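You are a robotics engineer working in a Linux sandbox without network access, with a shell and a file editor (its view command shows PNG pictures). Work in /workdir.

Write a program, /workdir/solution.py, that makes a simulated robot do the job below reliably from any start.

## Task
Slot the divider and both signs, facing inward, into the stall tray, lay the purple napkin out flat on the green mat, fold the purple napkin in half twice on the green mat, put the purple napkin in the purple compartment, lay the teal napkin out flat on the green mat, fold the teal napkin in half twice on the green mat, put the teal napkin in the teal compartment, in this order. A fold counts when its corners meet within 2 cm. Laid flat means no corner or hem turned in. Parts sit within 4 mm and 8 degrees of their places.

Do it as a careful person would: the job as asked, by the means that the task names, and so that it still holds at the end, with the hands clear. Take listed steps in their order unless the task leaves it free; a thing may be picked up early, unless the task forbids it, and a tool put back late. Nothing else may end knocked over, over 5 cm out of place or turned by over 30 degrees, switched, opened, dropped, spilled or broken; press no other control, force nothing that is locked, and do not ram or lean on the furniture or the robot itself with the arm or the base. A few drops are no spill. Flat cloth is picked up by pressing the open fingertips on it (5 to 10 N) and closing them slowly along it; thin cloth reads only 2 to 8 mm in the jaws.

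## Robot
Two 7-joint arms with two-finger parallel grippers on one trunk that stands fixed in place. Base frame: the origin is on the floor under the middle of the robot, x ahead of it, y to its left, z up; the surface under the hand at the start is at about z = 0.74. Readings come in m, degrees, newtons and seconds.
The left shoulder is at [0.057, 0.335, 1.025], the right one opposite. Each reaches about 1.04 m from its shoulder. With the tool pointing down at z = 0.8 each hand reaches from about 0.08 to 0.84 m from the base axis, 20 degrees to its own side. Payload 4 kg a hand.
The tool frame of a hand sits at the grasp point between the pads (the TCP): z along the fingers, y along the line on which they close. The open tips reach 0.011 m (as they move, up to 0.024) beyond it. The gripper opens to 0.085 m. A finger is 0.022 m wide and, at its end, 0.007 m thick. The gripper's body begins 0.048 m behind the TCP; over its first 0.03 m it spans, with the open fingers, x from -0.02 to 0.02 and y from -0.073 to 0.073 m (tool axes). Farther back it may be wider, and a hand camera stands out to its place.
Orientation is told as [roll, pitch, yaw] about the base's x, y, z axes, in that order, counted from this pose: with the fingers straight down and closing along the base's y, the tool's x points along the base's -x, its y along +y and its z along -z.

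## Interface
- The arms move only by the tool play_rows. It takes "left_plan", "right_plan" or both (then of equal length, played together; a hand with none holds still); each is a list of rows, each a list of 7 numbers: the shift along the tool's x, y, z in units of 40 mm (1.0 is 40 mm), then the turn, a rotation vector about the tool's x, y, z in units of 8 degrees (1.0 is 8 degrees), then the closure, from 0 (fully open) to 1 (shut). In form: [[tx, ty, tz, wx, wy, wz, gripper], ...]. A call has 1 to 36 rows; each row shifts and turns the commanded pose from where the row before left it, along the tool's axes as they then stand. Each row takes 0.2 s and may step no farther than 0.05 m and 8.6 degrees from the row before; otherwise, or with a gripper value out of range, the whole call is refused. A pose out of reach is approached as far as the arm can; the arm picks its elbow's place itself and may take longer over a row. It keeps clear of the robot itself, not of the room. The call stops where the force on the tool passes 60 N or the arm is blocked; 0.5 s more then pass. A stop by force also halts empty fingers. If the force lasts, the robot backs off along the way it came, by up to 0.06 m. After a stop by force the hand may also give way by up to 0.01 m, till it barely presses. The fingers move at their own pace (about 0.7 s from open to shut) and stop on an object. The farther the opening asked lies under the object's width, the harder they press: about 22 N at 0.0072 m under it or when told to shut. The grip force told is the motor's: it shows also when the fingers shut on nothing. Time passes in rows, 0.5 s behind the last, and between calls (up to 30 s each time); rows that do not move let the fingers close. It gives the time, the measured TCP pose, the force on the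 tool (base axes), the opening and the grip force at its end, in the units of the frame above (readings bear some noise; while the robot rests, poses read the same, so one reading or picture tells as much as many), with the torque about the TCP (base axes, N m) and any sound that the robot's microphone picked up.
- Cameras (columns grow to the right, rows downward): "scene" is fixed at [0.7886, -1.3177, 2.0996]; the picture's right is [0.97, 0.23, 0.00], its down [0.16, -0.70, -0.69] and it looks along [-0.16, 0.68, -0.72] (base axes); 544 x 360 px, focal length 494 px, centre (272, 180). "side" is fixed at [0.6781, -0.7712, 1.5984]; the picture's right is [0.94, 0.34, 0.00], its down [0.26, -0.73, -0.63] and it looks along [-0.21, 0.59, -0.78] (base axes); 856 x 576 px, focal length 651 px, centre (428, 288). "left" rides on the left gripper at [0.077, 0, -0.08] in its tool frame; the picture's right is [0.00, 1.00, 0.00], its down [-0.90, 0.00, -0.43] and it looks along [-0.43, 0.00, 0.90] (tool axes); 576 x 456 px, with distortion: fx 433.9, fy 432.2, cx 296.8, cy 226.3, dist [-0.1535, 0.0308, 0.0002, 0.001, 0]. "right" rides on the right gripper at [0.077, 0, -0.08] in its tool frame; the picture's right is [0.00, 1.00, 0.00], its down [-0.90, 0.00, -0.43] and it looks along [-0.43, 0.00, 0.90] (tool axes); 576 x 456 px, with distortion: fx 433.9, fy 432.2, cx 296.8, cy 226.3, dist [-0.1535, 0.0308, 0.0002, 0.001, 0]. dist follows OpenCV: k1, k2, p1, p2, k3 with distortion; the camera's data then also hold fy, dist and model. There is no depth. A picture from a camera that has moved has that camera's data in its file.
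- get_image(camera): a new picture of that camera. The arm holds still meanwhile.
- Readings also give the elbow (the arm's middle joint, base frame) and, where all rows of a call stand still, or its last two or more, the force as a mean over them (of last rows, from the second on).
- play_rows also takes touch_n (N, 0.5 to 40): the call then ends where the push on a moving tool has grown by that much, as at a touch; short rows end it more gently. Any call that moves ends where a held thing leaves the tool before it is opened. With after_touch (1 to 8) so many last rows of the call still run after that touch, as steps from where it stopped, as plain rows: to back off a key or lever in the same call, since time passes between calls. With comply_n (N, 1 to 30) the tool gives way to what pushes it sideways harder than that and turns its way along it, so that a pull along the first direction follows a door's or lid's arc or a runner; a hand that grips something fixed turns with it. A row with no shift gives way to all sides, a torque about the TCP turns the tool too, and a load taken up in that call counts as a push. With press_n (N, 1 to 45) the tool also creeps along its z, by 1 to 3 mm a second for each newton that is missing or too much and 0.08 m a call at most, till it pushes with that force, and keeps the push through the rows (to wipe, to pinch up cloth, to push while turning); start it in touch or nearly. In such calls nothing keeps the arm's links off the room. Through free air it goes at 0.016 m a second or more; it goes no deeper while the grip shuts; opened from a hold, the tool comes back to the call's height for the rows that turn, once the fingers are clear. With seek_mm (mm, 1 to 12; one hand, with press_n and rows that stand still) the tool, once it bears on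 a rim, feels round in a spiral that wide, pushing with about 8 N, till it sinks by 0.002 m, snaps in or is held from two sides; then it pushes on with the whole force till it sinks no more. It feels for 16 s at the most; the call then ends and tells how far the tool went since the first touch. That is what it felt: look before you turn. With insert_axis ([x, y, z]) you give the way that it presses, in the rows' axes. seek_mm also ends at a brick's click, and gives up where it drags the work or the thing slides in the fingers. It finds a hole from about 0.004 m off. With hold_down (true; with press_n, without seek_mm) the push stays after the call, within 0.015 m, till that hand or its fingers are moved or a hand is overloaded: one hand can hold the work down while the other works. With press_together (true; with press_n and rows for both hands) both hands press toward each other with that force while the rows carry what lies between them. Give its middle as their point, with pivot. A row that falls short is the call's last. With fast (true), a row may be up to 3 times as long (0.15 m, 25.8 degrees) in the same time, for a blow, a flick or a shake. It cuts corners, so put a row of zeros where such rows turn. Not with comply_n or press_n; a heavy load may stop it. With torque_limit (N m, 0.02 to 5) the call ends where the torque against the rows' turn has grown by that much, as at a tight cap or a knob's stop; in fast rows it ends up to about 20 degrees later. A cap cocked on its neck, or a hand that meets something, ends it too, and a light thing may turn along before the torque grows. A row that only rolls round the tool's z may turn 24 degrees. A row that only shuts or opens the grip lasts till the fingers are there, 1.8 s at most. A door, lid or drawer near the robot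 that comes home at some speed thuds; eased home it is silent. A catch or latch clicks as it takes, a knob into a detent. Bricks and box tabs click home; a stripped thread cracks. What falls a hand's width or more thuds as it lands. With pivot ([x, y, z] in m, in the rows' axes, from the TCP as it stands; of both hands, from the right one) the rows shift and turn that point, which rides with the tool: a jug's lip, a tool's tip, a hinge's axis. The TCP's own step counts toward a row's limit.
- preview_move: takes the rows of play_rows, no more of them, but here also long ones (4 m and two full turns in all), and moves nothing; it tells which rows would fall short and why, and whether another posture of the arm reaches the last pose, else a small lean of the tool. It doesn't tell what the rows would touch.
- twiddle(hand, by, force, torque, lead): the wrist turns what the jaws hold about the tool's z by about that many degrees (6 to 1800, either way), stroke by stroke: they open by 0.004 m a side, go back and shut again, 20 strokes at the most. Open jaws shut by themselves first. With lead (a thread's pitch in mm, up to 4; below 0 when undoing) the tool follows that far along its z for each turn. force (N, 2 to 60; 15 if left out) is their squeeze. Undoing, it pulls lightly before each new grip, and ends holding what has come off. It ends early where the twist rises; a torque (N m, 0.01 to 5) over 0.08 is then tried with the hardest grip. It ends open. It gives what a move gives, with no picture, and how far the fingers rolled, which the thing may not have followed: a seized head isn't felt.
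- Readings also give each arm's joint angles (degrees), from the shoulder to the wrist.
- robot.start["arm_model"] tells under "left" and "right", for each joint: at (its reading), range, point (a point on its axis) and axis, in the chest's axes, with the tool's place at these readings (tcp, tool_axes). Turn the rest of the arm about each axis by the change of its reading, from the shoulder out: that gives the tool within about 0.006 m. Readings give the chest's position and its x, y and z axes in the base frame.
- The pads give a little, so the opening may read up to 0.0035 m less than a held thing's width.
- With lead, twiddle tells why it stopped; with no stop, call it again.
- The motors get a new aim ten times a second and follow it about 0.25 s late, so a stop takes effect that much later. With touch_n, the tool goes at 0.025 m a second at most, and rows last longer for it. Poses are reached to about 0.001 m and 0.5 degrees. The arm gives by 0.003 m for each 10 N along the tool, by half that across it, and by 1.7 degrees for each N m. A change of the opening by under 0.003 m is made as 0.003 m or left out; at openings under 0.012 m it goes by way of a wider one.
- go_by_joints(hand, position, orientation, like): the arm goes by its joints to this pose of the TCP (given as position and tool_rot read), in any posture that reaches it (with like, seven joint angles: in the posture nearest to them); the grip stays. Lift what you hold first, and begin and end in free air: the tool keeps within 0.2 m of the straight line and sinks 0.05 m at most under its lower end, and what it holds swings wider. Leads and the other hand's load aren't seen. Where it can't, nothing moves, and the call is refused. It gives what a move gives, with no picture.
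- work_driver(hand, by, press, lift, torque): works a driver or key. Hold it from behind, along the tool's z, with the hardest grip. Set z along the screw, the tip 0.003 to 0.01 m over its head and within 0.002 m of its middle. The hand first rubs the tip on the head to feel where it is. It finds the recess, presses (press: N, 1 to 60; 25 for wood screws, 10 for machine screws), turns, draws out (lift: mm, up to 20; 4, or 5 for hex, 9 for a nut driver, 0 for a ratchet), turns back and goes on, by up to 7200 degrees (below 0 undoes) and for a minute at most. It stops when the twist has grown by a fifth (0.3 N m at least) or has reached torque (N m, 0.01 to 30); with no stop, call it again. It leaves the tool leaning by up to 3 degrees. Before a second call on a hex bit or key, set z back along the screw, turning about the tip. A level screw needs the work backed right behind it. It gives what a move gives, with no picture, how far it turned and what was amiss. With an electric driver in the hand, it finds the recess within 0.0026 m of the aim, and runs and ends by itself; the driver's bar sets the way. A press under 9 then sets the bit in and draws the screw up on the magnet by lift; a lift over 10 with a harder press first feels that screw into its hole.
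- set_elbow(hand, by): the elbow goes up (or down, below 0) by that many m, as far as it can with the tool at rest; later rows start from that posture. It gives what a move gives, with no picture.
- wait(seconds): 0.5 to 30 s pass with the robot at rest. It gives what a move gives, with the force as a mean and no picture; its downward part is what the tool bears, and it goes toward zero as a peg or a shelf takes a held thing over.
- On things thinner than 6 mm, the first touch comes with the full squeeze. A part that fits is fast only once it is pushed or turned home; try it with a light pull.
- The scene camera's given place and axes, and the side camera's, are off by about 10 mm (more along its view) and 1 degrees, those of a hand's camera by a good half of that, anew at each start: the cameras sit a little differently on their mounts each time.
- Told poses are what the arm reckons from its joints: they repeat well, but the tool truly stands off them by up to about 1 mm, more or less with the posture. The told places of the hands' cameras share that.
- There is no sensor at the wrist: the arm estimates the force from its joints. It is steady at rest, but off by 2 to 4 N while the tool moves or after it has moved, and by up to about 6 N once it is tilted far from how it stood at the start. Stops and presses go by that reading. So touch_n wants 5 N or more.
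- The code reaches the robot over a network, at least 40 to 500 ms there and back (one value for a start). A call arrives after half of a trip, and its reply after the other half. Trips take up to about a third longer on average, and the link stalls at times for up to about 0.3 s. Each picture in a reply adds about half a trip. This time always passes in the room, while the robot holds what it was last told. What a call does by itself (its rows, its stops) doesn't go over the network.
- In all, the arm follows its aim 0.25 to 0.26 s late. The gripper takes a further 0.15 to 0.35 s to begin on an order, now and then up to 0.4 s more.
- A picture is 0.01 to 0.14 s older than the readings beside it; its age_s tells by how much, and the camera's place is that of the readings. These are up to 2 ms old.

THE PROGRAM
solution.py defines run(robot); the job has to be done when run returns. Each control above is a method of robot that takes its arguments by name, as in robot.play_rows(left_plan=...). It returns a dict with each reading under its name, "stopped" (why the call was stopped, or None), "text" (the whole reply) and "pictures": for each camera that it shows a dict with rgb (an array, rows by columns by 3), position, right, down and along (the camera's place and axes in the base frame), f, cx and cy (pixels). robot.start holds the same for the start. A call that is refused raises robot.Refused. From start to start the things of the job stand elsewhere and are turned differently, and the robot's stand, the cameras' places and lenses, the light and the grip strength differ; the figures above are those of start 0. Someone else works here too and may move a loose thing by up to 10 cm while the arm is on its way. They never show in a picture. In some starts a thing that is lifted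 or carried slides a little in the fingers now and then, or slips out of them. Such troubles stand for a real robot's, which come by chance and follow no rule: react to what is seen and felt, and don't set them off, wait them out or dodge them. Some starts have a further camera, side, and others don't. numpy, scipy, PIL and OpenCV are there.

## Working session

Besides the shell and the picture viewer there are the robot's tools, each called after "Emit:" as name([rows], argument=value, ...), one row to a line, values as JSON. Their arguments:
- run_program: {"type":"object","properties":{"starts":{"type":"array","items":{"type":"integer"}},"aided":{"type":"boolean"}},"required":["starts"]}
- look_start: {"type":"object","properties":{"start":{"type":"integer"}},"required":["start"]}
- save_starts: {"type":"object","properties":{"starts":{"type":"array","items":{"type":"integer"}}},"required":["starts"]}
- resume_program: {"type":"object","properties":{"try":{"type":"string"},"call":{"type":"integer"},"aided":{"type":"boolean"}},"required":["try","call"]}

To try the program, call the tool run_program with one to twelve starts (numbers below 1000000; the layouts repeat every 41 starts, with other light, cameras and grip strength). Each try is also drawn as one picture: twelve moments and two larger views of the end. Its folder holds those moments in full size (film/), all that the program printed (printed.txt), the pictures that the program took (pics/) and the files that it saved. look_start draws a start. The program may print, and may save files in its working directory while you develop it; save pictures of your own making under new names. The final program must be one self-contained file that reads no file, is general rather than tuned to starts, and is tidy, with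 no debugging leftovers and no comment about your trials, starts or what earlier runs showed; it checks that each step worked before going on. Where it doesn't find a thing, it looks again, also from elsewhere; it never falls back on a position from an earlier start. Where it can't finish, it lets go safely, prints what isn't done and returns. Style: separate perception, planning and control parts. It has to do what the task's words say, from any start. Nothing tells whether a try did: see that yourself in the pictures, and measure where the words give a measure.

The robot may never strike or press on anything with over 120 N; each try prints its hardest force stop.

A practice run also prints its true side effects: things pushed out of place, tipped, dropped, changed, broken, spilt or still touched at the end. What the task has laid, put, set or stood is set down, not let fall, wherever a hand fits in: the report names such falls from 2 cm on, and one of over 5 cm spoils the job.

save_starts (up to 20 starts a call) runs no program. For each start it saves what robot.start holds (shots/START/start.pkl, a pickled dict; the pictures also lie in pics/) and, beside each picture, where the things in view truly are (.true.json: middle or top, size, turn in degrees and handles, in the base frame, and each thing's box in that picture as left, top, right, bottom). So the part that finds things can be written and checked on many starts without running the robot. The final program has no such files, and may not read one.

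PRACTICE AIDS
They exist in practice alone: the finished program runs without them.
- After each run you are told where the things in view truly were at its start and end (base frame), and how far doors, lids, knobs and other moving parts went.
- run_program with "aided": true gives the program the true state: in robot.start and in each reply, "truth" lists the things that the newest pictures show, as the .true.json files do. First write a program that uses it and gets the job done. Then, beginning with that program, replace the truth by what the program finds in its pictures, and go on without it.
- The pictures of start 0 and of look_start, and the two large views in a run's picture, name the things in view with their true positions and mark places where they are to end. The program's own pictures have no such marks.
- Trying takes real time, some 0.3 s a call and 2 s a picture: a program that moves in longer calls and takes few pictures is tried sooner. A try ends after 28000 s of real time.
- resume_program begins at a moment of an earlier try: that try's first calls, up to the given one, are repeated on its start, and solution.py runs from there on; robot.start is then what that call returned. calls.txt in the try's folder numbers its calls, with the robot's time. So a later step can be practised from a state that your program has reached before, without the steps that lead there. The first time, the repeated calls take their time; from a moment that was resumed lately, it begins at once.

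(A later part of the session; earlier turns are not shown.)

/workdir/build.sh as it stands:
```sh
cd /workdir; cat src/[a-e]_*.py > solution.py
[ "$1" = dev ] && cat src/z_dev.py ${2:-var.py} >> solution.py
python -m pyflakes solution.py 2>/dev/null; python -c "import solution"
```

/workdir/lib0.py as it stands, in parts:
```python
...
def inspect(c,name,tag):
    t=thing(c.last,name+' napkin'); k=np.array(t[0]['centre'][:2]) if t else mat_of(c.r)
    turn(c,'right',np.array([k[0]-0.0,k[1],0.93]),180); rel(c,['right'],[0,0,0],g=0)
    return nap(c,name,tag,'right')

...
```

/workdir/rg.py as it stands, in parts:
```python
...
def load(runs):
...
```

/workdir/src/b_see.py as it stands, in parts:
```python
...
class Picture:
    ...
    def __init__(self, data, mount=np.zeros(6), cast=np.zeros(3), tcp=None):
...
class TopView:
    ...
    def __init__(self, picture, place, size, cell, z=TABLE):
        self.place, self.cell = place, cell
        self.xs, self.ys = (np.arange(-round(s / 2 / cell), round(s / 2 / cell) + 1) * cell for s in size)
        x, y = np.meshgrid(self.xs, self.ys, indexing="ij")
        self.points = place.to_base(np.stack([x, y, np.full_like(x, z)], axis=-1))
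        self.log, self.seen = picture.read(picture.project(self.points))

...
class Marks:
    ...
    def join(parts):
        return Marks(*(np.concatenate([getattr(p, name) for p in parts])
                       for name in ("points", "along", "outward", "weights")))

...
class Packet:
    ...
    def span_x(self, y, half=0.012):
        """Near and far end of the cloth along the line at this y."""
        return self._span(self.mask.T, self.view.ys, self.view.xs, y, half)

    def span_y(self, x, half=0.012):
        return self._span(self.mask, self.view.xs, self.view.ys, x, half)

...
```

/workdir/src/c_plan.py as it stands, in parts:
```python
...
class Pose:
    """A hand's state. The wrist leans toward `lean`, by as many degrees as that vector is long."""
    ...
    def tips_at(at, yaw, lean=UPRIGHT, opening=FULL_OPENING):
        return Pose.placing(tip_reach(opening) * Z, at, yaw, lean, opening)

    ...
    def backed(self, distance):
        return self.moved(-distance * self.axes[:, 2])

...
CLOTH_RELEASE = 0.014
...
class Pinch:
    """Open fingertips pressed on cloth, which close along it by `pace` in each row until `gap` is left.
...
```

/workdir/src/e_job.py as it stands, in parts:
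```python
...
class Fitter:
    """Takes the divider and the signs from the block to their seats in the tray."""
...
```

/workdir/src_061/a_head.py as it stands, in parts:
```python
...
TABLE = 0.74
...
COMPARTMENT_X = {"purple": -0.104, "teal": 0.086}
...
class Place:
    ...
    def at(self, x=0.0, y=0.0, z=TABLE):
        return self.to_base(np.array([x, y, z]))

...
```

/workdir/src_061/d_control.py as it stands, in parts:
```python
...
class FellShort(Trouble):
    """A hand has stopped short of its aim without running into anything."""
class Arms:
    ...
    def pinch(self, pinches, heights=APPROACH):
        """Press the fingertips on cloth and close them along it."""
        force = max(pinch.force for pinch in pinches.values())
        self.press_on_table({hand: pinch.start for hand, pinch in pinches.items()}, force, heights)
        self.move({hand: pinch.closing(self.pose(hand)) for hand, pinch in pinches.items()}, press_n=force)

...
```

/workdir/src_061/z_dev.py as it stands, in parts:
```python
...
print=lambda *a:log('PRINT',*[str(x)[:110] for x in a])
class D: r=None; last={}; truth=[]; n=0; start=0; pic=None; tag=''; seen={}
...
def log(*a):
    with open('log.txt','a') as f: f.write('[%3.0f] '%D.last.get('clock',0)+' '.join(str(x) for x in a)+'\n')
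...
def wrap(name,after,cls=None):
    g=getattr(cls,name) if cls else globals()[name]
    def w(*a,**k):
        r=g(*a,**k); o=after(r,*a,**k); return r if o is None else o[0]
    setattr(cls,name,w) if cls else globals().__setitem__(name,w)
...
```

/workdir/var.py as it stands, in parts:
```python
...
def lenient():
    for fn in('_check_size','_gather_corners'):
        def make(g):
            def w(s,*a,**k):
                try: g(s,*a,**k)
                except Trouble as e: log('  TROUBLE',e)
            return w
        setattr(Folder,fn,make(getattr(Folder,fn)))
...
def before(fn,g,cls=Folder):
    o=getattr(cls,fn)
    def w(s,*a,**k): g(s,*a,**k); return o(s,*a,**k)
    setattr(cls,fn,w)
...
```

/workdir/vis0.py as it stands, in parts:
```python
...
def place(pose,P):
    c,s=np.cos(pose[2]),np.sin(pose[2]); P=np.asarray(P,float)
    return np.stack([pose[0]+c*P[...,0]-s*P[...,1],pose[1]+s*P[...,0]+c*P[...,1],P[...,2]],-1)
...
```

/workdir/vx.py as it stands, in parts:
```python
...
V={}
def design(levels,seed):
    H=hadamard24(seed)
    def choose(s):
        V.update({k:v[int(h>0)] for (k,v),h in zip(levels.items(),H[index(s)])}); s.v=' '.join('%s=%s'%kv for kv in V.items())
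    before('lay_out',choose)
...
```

```bash
cd /workdir && grep -B8 -A3 "napkin has slipped" runs/043_start18/log.txt | cut -c1-200; cat vx.py rg.py; cat v42.py
```

```text
[201]    fit_napkin 095_le [-0.1 -0.3 -0.1] 
[219]    fit_napkin 103_le [-0.8 -0.6 -0.1] 
[237]    fit_napkin 111_le [-0.8 -0.3 -0. ] 
[237] LAY_OUT teal fy=0 fr=3 fp=0 sy=-4 sr=10 sp=5 sl=12 sd=40 si=58
[239]    mid -0.5
[243]    mid 0.8
[255]    pinch [0.002, 0.0016]
[258] FOLD_ONCE teal fy=0 fr=3 fp=0 sy=-4 sr=10 sp=5 sl=12 sd=40 si=58
[258] PRINT Stopped: the teal napkin has slipped out of the fingers. Not done: fold the teal napkin in half; fold the teal
[277] END real 1056
def hadamard24(seed):
    q=23; chi=np.array([0]+[1 if pow(a,11,q)==1 else -1 for a in range(1,q)]); chi[0]=1
    H=np.array([np.roll(chi,i) for i in range(q)]+[-np.ones(q,int)])
    rng=np.random.default_rng(seed); H=H[:,rng.permutation(q)]
    a,b=rng.permutation(np.where(H[:,0]<0)[0]),rng.permutation(np.where(H[:,0]>0)[0])
    return H[np.c_[a,b].ravel()][:,1:]
V={}
def design(levels,seed):
    H=hadamard24(seed)
    def choose(s):
        V.update({k:v[int(h>0)] for (k,v),h in zip(levels.items(),H[index(s)])}); s.v=' '.join('%s=%s'%kv for kv in V.items())
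    before('lay_out',choose)
def bend(stages,dyaw,roll,scale):
    return stages[:1]+[([Pose.tips_at(p.tips,p.yaw+dyaw,p.lean*scale+roll*X,p.opening) for p in ps],st) for ps,st in stages[1:]]
def turned(p,d):
    return replace(p,start=replace(p.start,yaw=p.start.yaw+d),pin=turn_about_z(d)@np.array(p.pin))
import glob,re,sys,numpy as np
np.set_printoptions(suppress=True,precision=1,linewidth=200)
def load(runs):
  rows=[]
  for n in runs:
    for r in sorted(glob.glob(f'runs/{n}_*')):
      cur=None
      for l in open(r+'/log.txt'):
        l=re.sub(r'^\[ *\d+\] +','',l)
        if l.startswith('FOLD_ONCE'): cur={'mat':[],'tray':[],'snap':[],'seen':[],'n':r[5:8]+'s'+r[14:]+l[10],'v':{k:float(v) for k,v in (x.split('=') for x in l.split()[2:])},'w':[],'note':''}; rows.append(cur)
        elif l.startswith(('LOOK','snap')) and cur is not None:
            c=np.array([[int(v) for v in x.split(',')] for x in re.findall(r'\(([-\d,]+)\)',l)],float)
            if len(c)==4: cur[l.split()[1] if l[0]=='L' else 'snap'].append(c); cur['seen'].append(l.split()[-1])
        elif l.startswith('pinch') and cur: cur['w'].append(float(re.findall(r'[\d.]+',l)[0])*1000)
        elif l.startswith('PUT_AWAY'): last=cur; cur=None
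        elif l.startswith(('PRINT','TROUBLE','REACH')): rows[-1]['note']+=l[:70].strip()
  return rows
def gap(c,k=3): return np.linalg.norm(c[:,None,:k]-c[None,:,:k],axis=2).max()
f=lambda c:''.join('(%d,%d,%d)'%tuple(p) for p in c)
def comp(c): return np.r_[(c[0]-c[1])[:2],((c[2]+c[3]-c[0]-c[1])/2)[:2],(c[3]-c[2])[:2],gap(c)]
def reg(rows,get,keys,cov=None,lim=45):
    R=[r for r in rows if get(r) is not None and gap(get(r))<lim]
    Y=np.array([comp(get(r)) for r in R]); A=np.array([[r['v'][k] for k in keys] for r in R]); lo,hi=A.min(0),A.max(0); A=(A-(lo+hi)/2)/((hi-lo)/2)
    if cov: A=np.c_[A,[cov(r) for r in R]]
    A=np.c_[np.ones(len(R)),A]; B=np.linalg.lstsq(A,Y,rcond=None)[0]; sd=np.sqrt(((Y-A@B)**2).sum(0)/(len(R)-A.shape[1]))
    print('n',len(R),'   c0-c1 x,y | in-out x,y | c3-c2 x,y | gap')
    for k,b in zip(['mean']+['%s %g..%g'%x for x in zip(keys,lo,hi)]+['cov']*9,B): print('%-12s'%k,b)
    print('%-12s'%'sd',sd,'se',(sd/np.sqrt(len(R))).round(1))
def show(name,cs):
    cs=np.array(cs); g=np.array([gap(c) for c in cs]); ok=cs[g<45]
    print('%-9s n%d'%(name,len(cs)),'mean',''.join('(%.0f,%.0f,%.0f)'%tuple(m) for m in ok.mean(0)),'sd',''.join('(%.0f,%.0f,%.0f)'%tuple(m) for m in ok.std(0)),' '.join('%d'%x for x in np.sort(g).round()))
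def variant(robot):
    global fold_path,stow_path,middle_pinches,crease_pinch,corner_pinch
    cloth_only(); lenient()
    design(dict(fy=(-10,10),fr=(-10,10),fp=(-5,5),fl=(36,48),sy=(-8,8),sr=(-10,10),sp=(-7,7),sl=(15,32),sd=(36,46),jg=(8,13),jd=(0,8)),1)
    fp,sp,mp,cp,kp=fold_path,stow_path,middle_pinches,crease_pinch,corner_pinch
    fold_path=lambda pinch,over,way,yaw,lean: fp(pinch,over,way,yaw,lean) if lean<30 else bend(fp(pinch,over,way,yaw,V['fl']),V['fy'],V['fr'],1)
    stow_path=lambda *a: bend(sp(*a),V['sy'],V['sr'],V['sl']/25)
    middle_pinches=lambda p:(mp(p)[0],turned(mp(p)[1],V['fp']))
    def crease_pinch(p):
        global STOW_DEPTH
        STOW_DEPTH=V['sd']/1000; return turned(cp(p),V['sp'])
    def gather(s,look,floor,neat,room=np.inf):
        if floor==TABLE: return
        j=kp(s.packet,floor,room)
        if j is None: return
        j=replace(j,gap=V['jg']/1000,start=j.start.moved(s.packet.place.axes@OPEN_CORNER*(4-V['jd'])/1000))
        s.arms.travel({'right':j.start.moved(0.05*Z)}); s.arms.pinch({'right':j}); s.arms.leave_cloth(['right']); look()
        c=s.packet.corners()[0]-0.009*OPEN_CORNER
        p=Pose.tips_at(s.packet.place.at(*c[:2],floor),j.start.yaw,j.start.lean,0.0)
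        s.arms.travel({'right':p.moved(0.05*Z)}); s.arms.press_on_table({'right':p},5); s.arms.shift(['right'],0.05*Z); s.arms.stay(['right'],opening=0.03); look()
    Folder._gather_corners=gather
```

```bash
cd /workdir && cat > v49.py <<'E'
HELP=False
ATTEMPTS=10
STARTS=[92]+list(range(103,114))
BASE=dict(hx=63,tx=18,sy=172,sr=5,sl=18,si=58,sd=40)
def middle_pinches(packet):
    near, far = packet.span_x(0.0)
    tuck = packet.place.at(far - V['tx']/1000, np.mean(packet.span_y(far - 0.03, 0.008)) + 0.001)
    hold = packet.place.at(near + V['hx']/1000, np.mean(packet.span_y(near + 0.038)) + 0.001)
    yaw = packet.place.yaw + 180
    return (Pinch(Pose.tips_at(tuck, yaw, opening=0.03), 12, gap=0.016),
            Pinch(Pose.tips_at(hold, yaw + 0.6, opening=0.057), 15, pace=0.012))
def stow_path(pinch, tray, colour):
    def pose(y, height, opening=0.0):
        spot = tray.at(COMPARTMENT_X[colour] + STOW_INSET - 0.056, y + pinch.extra + STOW_DEPTH - 0.04, TABLE + height)
        return Pose.tips_at(spot, tray.yaw + V['sy'], tray.axes @ [V['sr'], -V['sl'], 0.0], opening)
    down = pose(-0.05, 0.014, CLOTH_RELEASE)
    return [([pose(0.14, 0.062)], 0.012),([pose(0.07, 0.062), pose(0.02, 0.048)], 0.012),
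            ([pose(-0.035, 0.034), pose(-0.05, 0.014)], 0.012),([down, down.backed(0.045)], 0.007)]
def variant(robot):
    f=Fitter.fit
    def fit(s,p):
        D.tag=p.name; f(s,p)
    Fitter.fit=fit
    lenient()
    def apply(s):
        global STOW_INSET,STOW_DEPTH
        if D.start==92: V.update(BASE); s.v=' '.join('%s=%s'%kv for kv in V.items())
        STOW_INSET,STOW_DEPTH=V['si']/1000,V['sd']/1000
    before('lay_out',apply)
    design(dict(hx=(56,66),tx=(16,24),sy=(164,180),sr=(-3,13),sl=(10,28),si=(50,68),sd=(40,50)),3)
    wrap('_lay_down',lambda r,s,p:log('   joints',D.last['right_joint angles'],D.last['right_elbow']),Folder)
    def fs(s,m): Exception.__init__(s,m); log('   SHORT',D.n,[fr.function for fr in inspect.stack(0)[2:6]],D.last['text'][-700:].replace('\n',' '))
    FellShort.__init__=fs
    log('ranges',[j['range'] for j in robot.start['arm_model']['right']['joints']] if 'joints' in robot.start['arm_model']['right'] else str(robot.start['arm_model']['right'])[:300])
E
python - <<'E'
import pickle
s=pickle.load(open('/workdir/shots/0/start.pkl','rb')); a=s['arm_model']['right']; print(type(a), list(a)[:5] if isinstance(a,dict) else a[0]); print([j['range'] for j in a['joints']])
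E
cat vc.py vx.py v49.py > var.py && ./build.sh dev
```

```text
<class 'dict'> ['at', 'range', 'point', 'axis', 'slides']
Traceback (most recent call last):
  File "<stdin>", line 2, in <module>
KeyError: 'joints'
```

```bash
cd /workdir && python - <<'E'
import pickle
s=pickle.load(open('/workdir/shots/0/start.pkl','rb')); a=s['arm_model']['right']; print(a['range'])
E
sed -i "/log('ranges'/d" v49.py && cat vc.py vx.py v49.py > var.py && ./build.sh dev && echo ok
```

```text
[[-175.0, 175.0], [-126.0, 126.0], [-175.0, 175.0], [2.0, 145.0], [-175.0, 175.0], [-117.0, 117.0], [-175.0, 175.0]]
ok
```

Emit:
run_program(starts=[92,103,104,105,106,107,108,109,110,111,112,113], aided=true)

```text
start 92: the program ran to its end; ended at 564 s after 289 calls; force stops 0; side effects: none; picture: runs/063_start92/film.png
truly, at the start (base frame, m): plywood divider middle [0.712, -0.178, 0.767], turned -104.0 degrees; stall sign middle [0.68, -0.121, 0.776], turned -104.0 degrees; stall sign middle [0.658, -0.214, 0.776], turned -104.0 degrees; purple napkin middle [0.42, 0.24, 0.74], its own corners [[0.28, 0.38, 0.74], [0.28, 0.1, 0.74], [0.56, 0.1, 0.74], [0.56, 0.38, 0.74]], 100% lying open; green mat top [0.45, -0.085, 0.74], turned -90.0 degrees; purple compartment top [0.381, -0.42, 0.745], turned -90.0 degrees; teal napkin middle [0.72, 0.24, 0.74], its own corners [[0.58, 0.38, 0.74], [0.58, 0.1, 0.74], [0.86, 0.1, 0.74], [0.86, 0.38, 0.74]], 100% lying open; teal compartment top [0.572, -0.42, 0.745], turned -90.0 degrees; sign block middle [0.69, -0.173, 0.75], turned -104.0 degrees; stall tray middle [0.485, -0.42, 0.757], turned -90.0 degrees
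truly, at the end (base frame, m): plywood divider middle [0.475, -0.416, 0.767], turned -90.0 degrees; stall sign middle [0.679, -0.369, 0.79], turned -90.0 degrees; stall sign middle [0.678, -0.465, 0.79], turned -90.0 degrees; purple napkin middle [0.388, -0.421, 0.754], its own corners [[0.337, -0.368, 0.758], [0.343, -0.371, 0.745], [0.336, -0.365, 0.75], [0.343, -0.363, 0.748]], 17% lying open; green mat top [0.45, -0.085, 0.74], turned -90.0 degrees; purple compartment top [0.38, -0.416, 0.745], turned -90.0 degrees; teal napkin middle [0.583, -0.435, 0.75], its own corners [[0.508, -0.395, 0.747], [0.516, -0.378, 0.745], [0.508, -0.381, 0.745], [0.518, -0.381, 0.746]], 21% lying open; teal compartment top [0.571, -0.416, 0.745], turned -90.0 degrees; stall tray middle [0.484, -0.416, 0.757], turned -90.0 degrees

start 103: the program ran to its end; ended at 581 s after 297 calls; force stops 0; side effects: none; picture: runs/063_start103/film.png
truly, at the start (base frame, m): plywood divider middle [0.712, -0.062, 0.767], turned -90.0 degrees; stall sign middle [0.668, -0.014, 0.776], turned -90.0 degrees; stall sign middle [0.668, -0.11, 0.776], turned -90.0 degrees; purple napkin middle [0.42, 0.34, 0.74], its own corners [[0.28, 0.48, 0.74], [0.28, 0.2, 0.74], [0.56, 0.2, 0.74], [0.56, 0.48, 0.74]], 100% lying open; green mat top [0.45, 0.015, 0.74], turned -90.0 degrees; purple compartment top [0.38, -0.32, 0.745], turned -90.0 degrees; teal napkin middle [0.72, 0.34, 0.74], its own corners [[0.58, 0.48, 0.74], [0.58, 0.2, 0.74], [0.86, 0.2, 0.74], [0.86, 0.48, 0.74]], 100% lying open; teal compartment top [0.571, -0.32, 0.745], turned -90.0 degrees; stall tray middle [0.485, -0.32, 0.757], turned -90.0 degrees; sign block middle [0.69, -0.062, 0.75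], turned -90.0 degrees
truly, at the end (base frame, m): plywood divider middle [0.476, -0.319, 0.767], turned -90.0 degrees; stall sign middle [0.679, -0.271, 0.79], turned -90.0 degrees; stall sign middle [0.679, -0.367, 0.79], turned -90.0 degrees; purple napkin middle [0.391, -0.334, 0.749], its own corners [[0.319, -0.285, 0.745], [0.327, -0.283, 0.746], [0.323, -0.279, 0.747], [0.328, -0.282, 0.748]], 20% lying open; green mat top [0.45, 0.015, 0.74], turned -90.0 degrees; purple compartment top [0.38, -0.318, 0.745], turned -90.0 degrees; teal napkin middle [0.581, -0.325, 0.752], its own corners [[0.524, -0.269, 0.745], [0.528, -0.277, 0.745], [0.523, -0.261, 0.751], [0.527, -0.267, 0.752]], 20% lying open; teal compartment top [0.571, -0.319, 0.745], turned -90.0 degrees; stall tray middle [0.485, -0.319, 0.757], turned -90.0 degrees

start 104: the program ran to its end; ended at 369 s after 204 calls; force stops 0; side effects: none; picture: runs/063_start104/film.png
truly, at the start (base frame, m): plywood divider middle [0.715, -0.146, 0.767], turned -87.0 degrees; stall sign middle [0.669, -0.1, 0.776], turned -87.0 degrees; stall sign middle [0.673, -0.196, 0.776], turned -87.0 degrees; purple napkin middle [0.433, 0.24, 0.74], its own corners [[0.294, 0.382, 0.74], [0.292, 0.102, 0.74], [0.571, 0.099, 0.74], [0.574, 0.379, 0.74]], 100% lying open; green mat top [0.45, -0.085, 0.74], turned -90.0 degrees; purple compartment top [0.381, -0.42, 0.745], turned -90.0 degrees; teal napkin middle [0.72, 0.24, 0.74], its own corners [[0.58, 0.38, 0.74], [0.58, 0.1, 0.74], [0.86, 0.1, 0.74], [0.86, 0.38, 0.74]], 100% lying open; teal compartment top [0.572, -0.42, 0.745], turned -90.0 degrees; stall tray middle [0.485, -0.42, 0.757], turned -90.0 degrees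; sign block middle [0.693, -0.147, 0.75], turned -87.0 degrees
truly, at the end (base frame, m): plywood divider middle [0.475, -0.423, 0.767], turned -89.0 degrees; stall sign middle [0.676, -0.371, 0.79], turned -89.0 degrees; stall sign middle [0.678, -0.467, 0.79], turned -89.0 degrees; purple napkin middle [0.389, -0.423, 0.75], its own corners [[0.325, -0.367, 0.747], [0.316, -0.369, 0.745], [0.32, -0.361, 0.746], [0.323, -0.376, 0.746]], 21% lying open; green mat top [0.45, -0.085, 0.74], turned -90.0 degrees; purple compartment top [0.379, -0.423, 0.745], turned -89.0 degrees; teal napkin middle [0.72, 0.24, 0.74], its own corners [[0.58, 0.38, 0.74], [0.58, 0.1, 0.74], [0.86, 0.1, 0.74], [0.86, 0.38, 0.74]], 100% lying open; teal compartment top [0.57, -0.421, 0.745], turned -89.0 degrees; stall tray middle [0.483, -0.422, 0.757], turned -89.0 degrees; sign block middle [0.693, -0.147, 0.75], turned -87.0 degrees

start 105: the program ran to its end; ended at 587 s after 307 calls; force stops 0; side effects: none; picture: runs/063_start105/film.png
truly, at the start (base frame, m): plywood divider middle [0.662, -0.045, 0.767], turned -90.0 degrees; stall sign middle [0.618, 0.003, 0.776], turned -90.0 degrees; stall sign middle [0.618, -0.093, 0.776], turned -90.0 degrees; purple napkin middle [0.382, 0.347, 0.74], its own corners [[0.245, 0.49, 0.74], [0.239, 0.21, 0.74], [0.519, 0.204, 0.74], [0.525, 0.484, 0.74]], 100% lying open; green mat top [0.4, 0.015, 0.74], turned -90.0 degrees; purple compartment top [0.33, -0.32, 0.745], turned -90.0 degrees; teal napkin middle [0.67, 0.34, 0.74], its own corners [[0.53, 0.48, 0.74], [0.53, 0.2, 0.74], [0.81, 0.2, 0.74], [0.81, 0.48, 0.74]], 100% lying open; teal compartment top [0.521, -0.32, 0.745], turned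 -90.0 degrees; sign block middle [0.64, -0.045, 0.75], turned -90.0 degrees; stall tray middle [0.435, -0.32, 0.757], turned -90.0 degrees
truly, at the end (base frame, m): plywood divider middle [0.426, -0.319, 0.767], turned -90.0 degrees; stall sign middle [0.629, -0.271, 0.79], turned -90.0 degrees; stall sign middle [0.629, -0.367, 0.79], turned -90.0 degrees; purple napkin middle [0.345, -0.333, 0.751], its own corners [[0.289, -0.27, 0.76], [0.293, -0.274, 0.745], [0.29, -0.262, 0.745], [0.299, -0.268, 0.749]], 21% lying open; green mat top [0.4, 0.015, 0.74], turned -90.0 degrees; purple compartment top [0.33, -0.319, 0.745], turned -90.0 degrees; teal napkin middle [0.522, -0.326, 0.752], its own corners [[0.447, -0.285, 0.745], [0.458, -0.275, 0.745], [0.449, -0.272, 0.746], [0.457, -0.277, 0.746]], 21% lying open; teal compartment top [0.521, -0.319, 0.745], turned -90.0 degrees; stall tray middle [0.435, -0.319, 0.757], turned -90.0 degrees

start 106: the program ran to its end; ended at 513 s after 283 calls; force stops 0; side effects: none; picture: runs/063_start106/film.png
truly, at the start (base frame, m): plywood divider middle [0.664, -0.108, 0.767], turned -95.0 degrees; stall sign middle [0.624, -0.057, 0.776], turned -95.0 degrees; stall sign middle [0.616, -0.152, 0.776], turned -95.0 degrees; purple napkin middle [0.37, 0.29, 0.74], its own corners [[0.23, 0.43, 0.74], [0.23, 0.15, 0.74], [0.51, 0.15, 0.74], [0.51, 0.43, 0.74]], 100% lying open; green mat top [0.4, -0.035, 0.74], turned -90.0 degrees; purple compartment top [0.331, -0.37, 0.745], turned -90.0 degrees; teal napkin middle [0.67, 0.29, 0.74], its own corners [[0.53, 0.43, 0.74], [0.53, 0.15, 0.74], [0.81, 0.15, 0.74], [0.81, 0.43, 0.74]], 100% lying open; teal compartment top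 [0.522, -0.37, 0.745], turned -90.0 degrees; stall tray middle [0.435, -0.37, 0.757], turned -90.0 degrees
truly, at the end (base frame, m): plywood divider middle [0.426, -0.368, 0.767], turned -90.0 degrees; stall sign middle [0.629, -0.32, 0.79], turned -90.0 degrees; stall sign middle [0.629, -0.416, 0.79], turned -90.0 degrees; purple napkin middle [0.332, -0.373, 0.75], its own corners [[0.25, -0.342, 0.745], [0.271, -0.318, 0.745], [0.257, -0.322, 0.745], [0.264, -0.32, 0.746]], 22% lying open; green mat top [0.4, -0.035, 0.74], turned -90.0 degrees; purple compartment top [0.33, -0.367, 0.745], turned -90.0 degrees; teal napkin middle [0.524, -0.379, 0.75], its own corners [[0.445, -0.339, 0.747], [0.461, -0.332, 0.745], [0.447, -0.331, 0.745], [0.447, -0.338, 0.746]], 21% lying open; teal compartment top [0.521, -0.368, 0.745], turned -90.0 degrees; stall tray middle [0.435, -0.367, 0.757], turned -90.0 degrees

start 107: the program ran to its end; ended at 582 s after 272 calls; force stops 0; side effects: none; picture: runs/063_start107/film.png
truly, at the start (base frame, m): plywood divider middle [0.659, -0.101, 0.767], turned -97.0 degrees; stall sign middle [0.622, -0.048, 0.776], turned -97.0 degrees; stall sign middle [0.61, -0.143, 0.776], turned -97.0 degrees; purple napkin middle [0.36, 0.292, 0.74], its own corners [[0.22, 0.432, 0.74], [0.22, 0.152, 0.74], [0.5, 0.152, 0.74], [0.5, 0.432, 0.74]], 100% lying open; green mat top [0.4, -0.035, 0.74], turned -90.0 degrees; purple compartment top [0.33, -0.37, 0.745], turned -90.0 degrees; teal napkin middle [0.67, 0.29, 0.74], its own corners [[0.53, 0.43, 0.74], [0.53, 0.15, 0.74], [0.81, 0.15, 0.74], [0.81, 0.43, 0.74]], 100% lying open; teal compartment top [0.521, -0.37, 0.745], turned -90.0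 degrees; sign block middle [0.637, -0.098, 0.75], turned -97.0 degrees; stall tray middle [0.435, -0.37, 0.757], turned -90.0 degrees
truly, at the end (base frame, m): plywood divider middle [0.425, -0.368, 0.767], turned -90.0 degrees; stall sign middle [0.628, -0.321, 0.79], turned -90.0 degrees; stall sign middle [0.628, -0.417, 0.79], turned -90.0 degrees; purple napkin middle [0.337, -0.373, 0.751], its own corners [[0.271, -0.322, 0.746], [0.267, -0.324, 0.745], [0.268, -0.316, 0.745], [0.276, -0.317, 0.746]], 20% lying open; green mat top [0.4, -0.035, 0.74], turned -90.0 degrees; purple compartment top [0.33, -0.367, 0.745], turned -90.0 degrees; teal napkin middle [0.537, -0.383, 0.75], its own corners [[0.478, -0.318, 0.747], [0.491, -0.313, 0.745], [0.479, -0.313, 0.746], [0.488, -0.311, 0.746]], 21% lying open; teal compartment top [0.521, -0.368, 0.745], turned -90.0 degrees; stall tray middle [0.434, -0.368, 0.757], turned -90.0 degrees

start 108: the program ran to its end; ended at 592 s after 280 calls; force stops 0; side effects: none; picture: runs/063_start108/film.png
truly, at the start (base frame, m): plywood divider middle [0.71, -0.046, 0.767], turned -89.0 degrees; stall sign middle [0.665, 0.001, 0.776], turned -89.0 degrees; stall sign middle [0.666, -0.095, 0.776], turned -89.0 degrees; purple napkin middle [0.42, 0.34, 0.74], its own corners [[0.28, 0.48, 0.74], [0.28, 0.2, 0.74], [0.56, 0.2, 0.74], [0.56, 0.48, 0.74]], 100% lying open; green mat top [0.45, 0.015, 0.74], turned -90.0 degrees; purple compartment top [0.381, -0.32, 0.745], turned -90.0 degrees; teal napkin middle [0.72, 0.34, 0.74], its own corners [[0.58, 0.48, 0.74], [0.58, 0.2, 0.74], [0.86, 0.2, 0.74], [0.86, 0.48, 0.74]], 100% lying open; teal compartment top [0.572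, -0.32, 0.745], turned -90.0 degrees; stall tray middle [0.485, -0.32, 0.757], turned -90.0 degrees; sign block middle [0.688, -0.046, 0.75], turned -89.0 degrees
truly, at the end (base frame, m): plywood divider middle [0.476, -0.319, 0.767], turned -90.0 degrees; stall sign middle [0.678, -0.271, 0.79], turned -90.0 degrees; stall sign middle [0.678, -0.367, 0.79], turned -90.0 degrees; purple napkin middle [0.388, -0.33, 0.752], its own corners [[0.32, -0.283, 0.756], [0.335, -0.277, 0.745], [0.328, -0.271, 0.749], [0.33, -0.275, 0.757]], 18% lying open; green mat top [0.45, 0.015, 0.74], turned -90.0 degrees; purple compartment top [0.38, -0.318, 0.745], turned -90.0 degrees; teal napkin middle [0.577, -0.326, 0.751], its own corners [[0.501, -0.286, 0.746], [0.506, -0.282, 0.745], [0.501, -0.275, 0.746], [0.503, -0.285, 0.746]], 20% lying open; teal compartment top [0.571, -0.318, 0.745], turned -90.0 degrees; stall tray middle [0.485, -0.318, 0.757], turned -90.0 degrees; sign block middle [0.687, -0.046, 0.75], turned -89.0 degrees

start 109: the program ran to its end; ended at 542 s after 292 calls; force stops 0; side effects: none; picture: runs/063_start109/film.png
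truly, at the start (base frame, m): plywood divider middle [0.659, 0.002, 0.767], turned -93.0 degrees; stall sign middle [0.617, 0.053, 0.776], turned -93.0 degrees; stall sign middle [0.612, -0.043, 0.776], turned -93.0 degrees; purple napkin middle [0.37, 0.39, 0.74], its own corners [[0.23, 0.53, 0.74], [0.23, 0.25, 0.74], [0.51, 0.25, 0.74], [0.51, 0.53, 0.74]], 100% lying open; green mat top [0.4, 0.065, 0.74], turned -90.0 degrees; purple compartment top [0.331, -0.27, 0.745], turned -90.0 degrees; teal napkin middle [0.67, 0.39, 0.74], its own corners [[0.53, 0.53, 0.74], [0.53, 0.25, 0.74], [0.81, 0.25, 0.74], [0.81, 0.53, 0.74]], 100% lying open; teal compartment top [0.522, -0.27, 0.745], turned -90.0 degrees; stall tray middle [0.435, -0.27, 0.757], turned -90.0 degrees
truly, at the end (base frame, m): plywood divider middle [0.426, -0.269, 0.767], turned -90.0 degrees; stall sign middle [0.629, -0.22, 0.79], turned -90.0 degrees; stall sign middle [0.629, -0.317, 0.79], turned -90.0 degrees; purple napkin middle [0.34, -0.273, 0.751], its own corners [[0.267, -0.225, 0.745], [0.28, -0.23, 0.745], [0.269, -0.222, 0.746], [0.279, -0.22, 0.745]], 19% lying open; green mat top [0.4, 0.065, 0.74], turned -90.0 degrees; purple compartment top [0.33, -0.268, 0.745], turned -90.0 degrees; teal napkin middle [0.527, -0.28, 0.753], its own corners [[0.461, -0.228, 0.747], [0.474, -0.224, 0.745], [0.47, -0.221, 0.746], [0.468, -0.226, 0.746]], 19% lying open; teal compartment top [0.521, -0.268, 0.745], turned -90.0 degrees; stall tray middle [0.435, -0.268, 0.757], turned -90.0 degrees

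start 110: the program ran to its end; ended at 512 s after 282 calls; force stops 0; side effects: none; picture: runs/063_start110/film.png
truly, at the start (base frame, m): plywood divider middle [0.718, -0.052, 0.767], turned -95.0 degrees; stall sign middle [0.678, 0.0, 0.776], turned -95.0 degrees; stall sign middle [0.67, -0.096, 0.776], turned -95.0 degrees; purple napkin middle [0.397, 0.333, 0.74], its own corners [[0.253, 0.469, 0.74], [0.261, 0.189, 0.74], [0.541, 0.197, 0.74], [0.533, 0.477, 0.74]], 100% lying open; green mat top [0.45, 0.015, 0.74], turned -90.0 degrees; purple compartment top [0.381, -0.32, 0.745], turned -90.0 degrees; teal napkin middle [0.72, 0.34, 0.74], its own corners [[0.58, 0.48, 0.74], [0.58, 0.2, 0.74], [0.86, 0.2, 0.74], [0.86, 0.48, 0.74]], 100% lying open; teal compartment top [0.572, -0.32, 0.745], turned -90.0 degrees; stall tray middle [0.485, -0.32, 0.757], turned -90.0 degrees; sign block middle [0.696, -0.05, 0.75], turned -95.0 degrees
truly, at the end (base frame, m): plywood divider middle [0.476, -0.318, 0.767], turned -90.0 degrees; stall sign middle [0.679, -0.271, 0.79], turned -90.0 degrees; stall sign middle [0.679, -0.367, 0.79], turned -90.0 degrees; purple napkin middle [0.392, -0.323, 0.751], its own corners [[0.333, -0.272, 0.745], [0.333, -0.27, 0.747], [0.33, -0.263, 0.752], [0.338, -0.265, 0.748]], 19% lying open; green mat top [0.45, 0.015, 0.74], turned -90.0 degrees; purple compartment top [0.381, -0.318, 0.745], turned -90.0 degrees; teal napkin middle [0.581, -0.329, 0.75], its own corners [[0.507, -0.278, 0.747], [0.521, -0.271, 0.745], [0.514, -0.268, 0.746], [0.516, -0.272, 0.746]], 22% lying open; teal compartment top [0.572, -0.318, 0.745], turned -90.0 degrees; stall tray middle [0.485, -0.318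, 0.757], turned -90.0 degrees

start 111: the program ran to its end; ended at 516 s after 267 calls; force stops 0; side effects: none; picture: runs/063_start111/film.png
truly, at the start (base frame, m): plywood divider middle [0.662, 0.005, 0.767], turned -90.0 degrees; stall sign middle [0.618, 0.053, 0.776], turned -90.0 degrees; stall sign middle [0.618, -0.043, 0.776], turned -90.0 degrees; purple napkin middle [0.37, 0.39, 0.74], its own corners [[0.23, 0.53, 0.74], [0.23, 0.25, 0.74], [0.51, 0.25, 0.74], [0.51, 0.53, 0.74]], 100% lying open; green mat top [0.4, 0.065, 0.74], turned -90.0 degrees; purple compartment top [0.33, -0.27, 0.745], turned -90.0 degrees; teal napkin middle [0.67, 0.39, 0.74], its own corners [[0.53, 0.53, 0.74], [0.53, 0.25, 0.74], [0.81, 0.25, 0.74], [0.81, 0.53, 0.74]], 100% lying open; teal compartment top [0.521, -0.27, 0.745], turned -90.0 degrees; stall tray middle [0.435, -0.27, 0.757], turned -90.0 degrees
truly, at the end (base frame, m): plywood divider middle [0.425, -0.268, 0.767], turned -90.0 degrees; stall sign middle [0.628, -0.221, 0.79], turned -90.0 degrees; stall sign middle [0.628, -0.317, 0.79], turned -90.0 degrees; purple napkin middle [0.339, -0.283, 0.751], its own corners [[0.267, -0.233, 0.747], [0.276, -0.235, 0.745], [0.263, -0.231, 0.745], [0.273, -0.229, 0.746]], 21% lying open; green mat top [0.4, 0.065, 0.74], turned -90.0 degrees; purple compartment top [0.33, -0.267, 0.745], turned -90.0 degrees; teal napkin middle [0.539, -0.283, 0.75], its own corners [[0.482, -0.215, 0.747], [0.494, -0.215, 0.745], [0.486, -0.207, 0.746], [0.487, -0.212, 0.746]], 22% lying open; teal compartment top [0.521, -0.268, 0.745], turned -90.0 degrees; stall tray middle [0.434, -0.268, 0.757], turned -90.0 degrees

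start 112: the program ran to its end; ended at 564 s after 281 calls; force stops 0; side effects: none; picture: runs/063_start112/film.png
truly, at the start (base frame, m): plywood divider middle [0.662, -0.095, 0.767], turned -90.0 degrees; stall sign middle [0.618, -0.047, 0.776], turned -90.0 degrees; stall sign middle [0.618, -0.143, 0.776], turned -90.0 degrees; purple napkin middle [0.37, 0.29, 0.74], its own corners [[0.23, 0.43, 0.74], [0.23, 0.15, 0.74], [0.51, 0.15, 0.74], [0.51, 0.43, 0.74]], 100% lying open; green mat top [0.4, -0.035, 0.74], turned -90.0 degrees; purple compartment top [0.33, -0.37, 0.745], turned -90.0 degrees; teal napkin middle [0.67, 0.29, 0.74], its own corners [[0.53, 0.43, 0.74], [0.53, 0.15, 0.74], [0.81, 0.15, 0.74], [0.81, 0.43, 0.74]], 100% lying open; teal compartment top [0.521, -0.37, 0.745], turned -90.0 degrees; sign block middle [0.64, -0.095, 0.75], turned -90.0 degrees; stall tray middle [0.435, -0.37, 0.757], turned -90.0 degrees
truly, at the end (base frame, m): plywood divider middle [0.425, -0.368, 0.767], turned -90.0 degrees; stall sign middle [0.629, -0.321, 0.79], turned -90.0 degrees; stall sign middle [0.628, -0.417, 0.79], turned -90.0 degrees; purple napkin middle [0.345, -0.378, 0.75], its own corners [[0.281, -0.323, 0.756], [0.288, -0.323, 0.745], [0.285, -0.314, 0.75], [0.295, -0.317, 0.747]], 21% lying open; green mat top [0.4, -0.035, 0.74], turned -90.0 degrees; purple compartment top [0.33, -0.368, 0.745], turned -90.0 degrees; teal napkin middle [0.527, -0.371, 0.753], its own corners [[0.461, -0.331, 0.746], [0.462, -0.323, 0.745], [0.468, -0.299, 0.745], [0.477, -0.304, 0.746]], 19% lying open; teal compartment top [0.521, -0.369, 0.745], turned -90.0 degrees; stall tray middle [0.435, -0.368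, 0.757], turned -90.0 degrees; sign block middle [0.64, -0.095, 0.75], turned -90.0 degrees

start 113: the program ran to its end; ended at 542 s after 286 calls; force stops 0; side effects: none; picture: runs/063_start113/film.png
truly, at the start (base frame, m): plywood divider middle [0.662, 0.005, 0.767], turned -90.0 degrees; stall sign middle [0.618, 0.053, 0.776], turned -90.0 degrees; stall sign middle [0.618, -0.043, 0.776], turned -90.0 degrees; purple napkin middle [0.37, 0.39, 0.74], its own corners [[0.23, 0.53, 0.74], [0.23, 0.25, 0.74], [0.51, 0.25, 0.74], [0.51, 0.53, 0.74]], 100% lying open; green mat top [0.4, 0.065, 0.74], turned -90.0 degrees; purple compartment top [0.33, -0.27, 0.745], turned -90.0 degrees; teal napkin middle [0.67, 0.39, 0.74], its own corners [[0.53, 0.53, 0.74], [0.53, 0.25, 0.74], [0.81, 0.25, 0.74], [0.81, 0.53, 0.74]], 100% lying open; teal compartment top [0.521, -0.27, 0.745], turned -90.0 degrees; stall tray middle [0.435, -0.27, 0.757], turned -90.0 degrees
truly, at the end (base frame, m): plywood divider middle [0.426, -0.268, 0.767], turned -90.0 degrees; stall sign middle [0.629, -0.221, 0.79], turned -90.0 degrees; stall sign middle [0.628, -0.316, 0.79], turned -90.0 degrees; purple napkin middle [0.346, -0.277, 0.75], its own corners [[0.282, -0.217, 0.746], [0.284, -0.218, 0.745], [0.285, -0.211, 0.745], [0.284, -0.216, 0.746]], 21% lying open; green mat top [0.4, 0.065, 0.74], turned -90.0 degrees; purple compartment top [0.33, -0.267, 0.745], turned -90.0 degrees; teal napkin middle [0.524, -0.276, 0.751], its own corners [[0.463, -0.231, 0.749], [0.462, -0.231, 0.745], [0.46, -0.229, 0.746], [0.463, -0.229, 0.749]], 19% lying open; teal compartment top [0.521, -0.268, 0.745], turned -90.0 degrees; stall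 tray middle [0.435, -0.268, 0.757], turned -90.0 degrees
```

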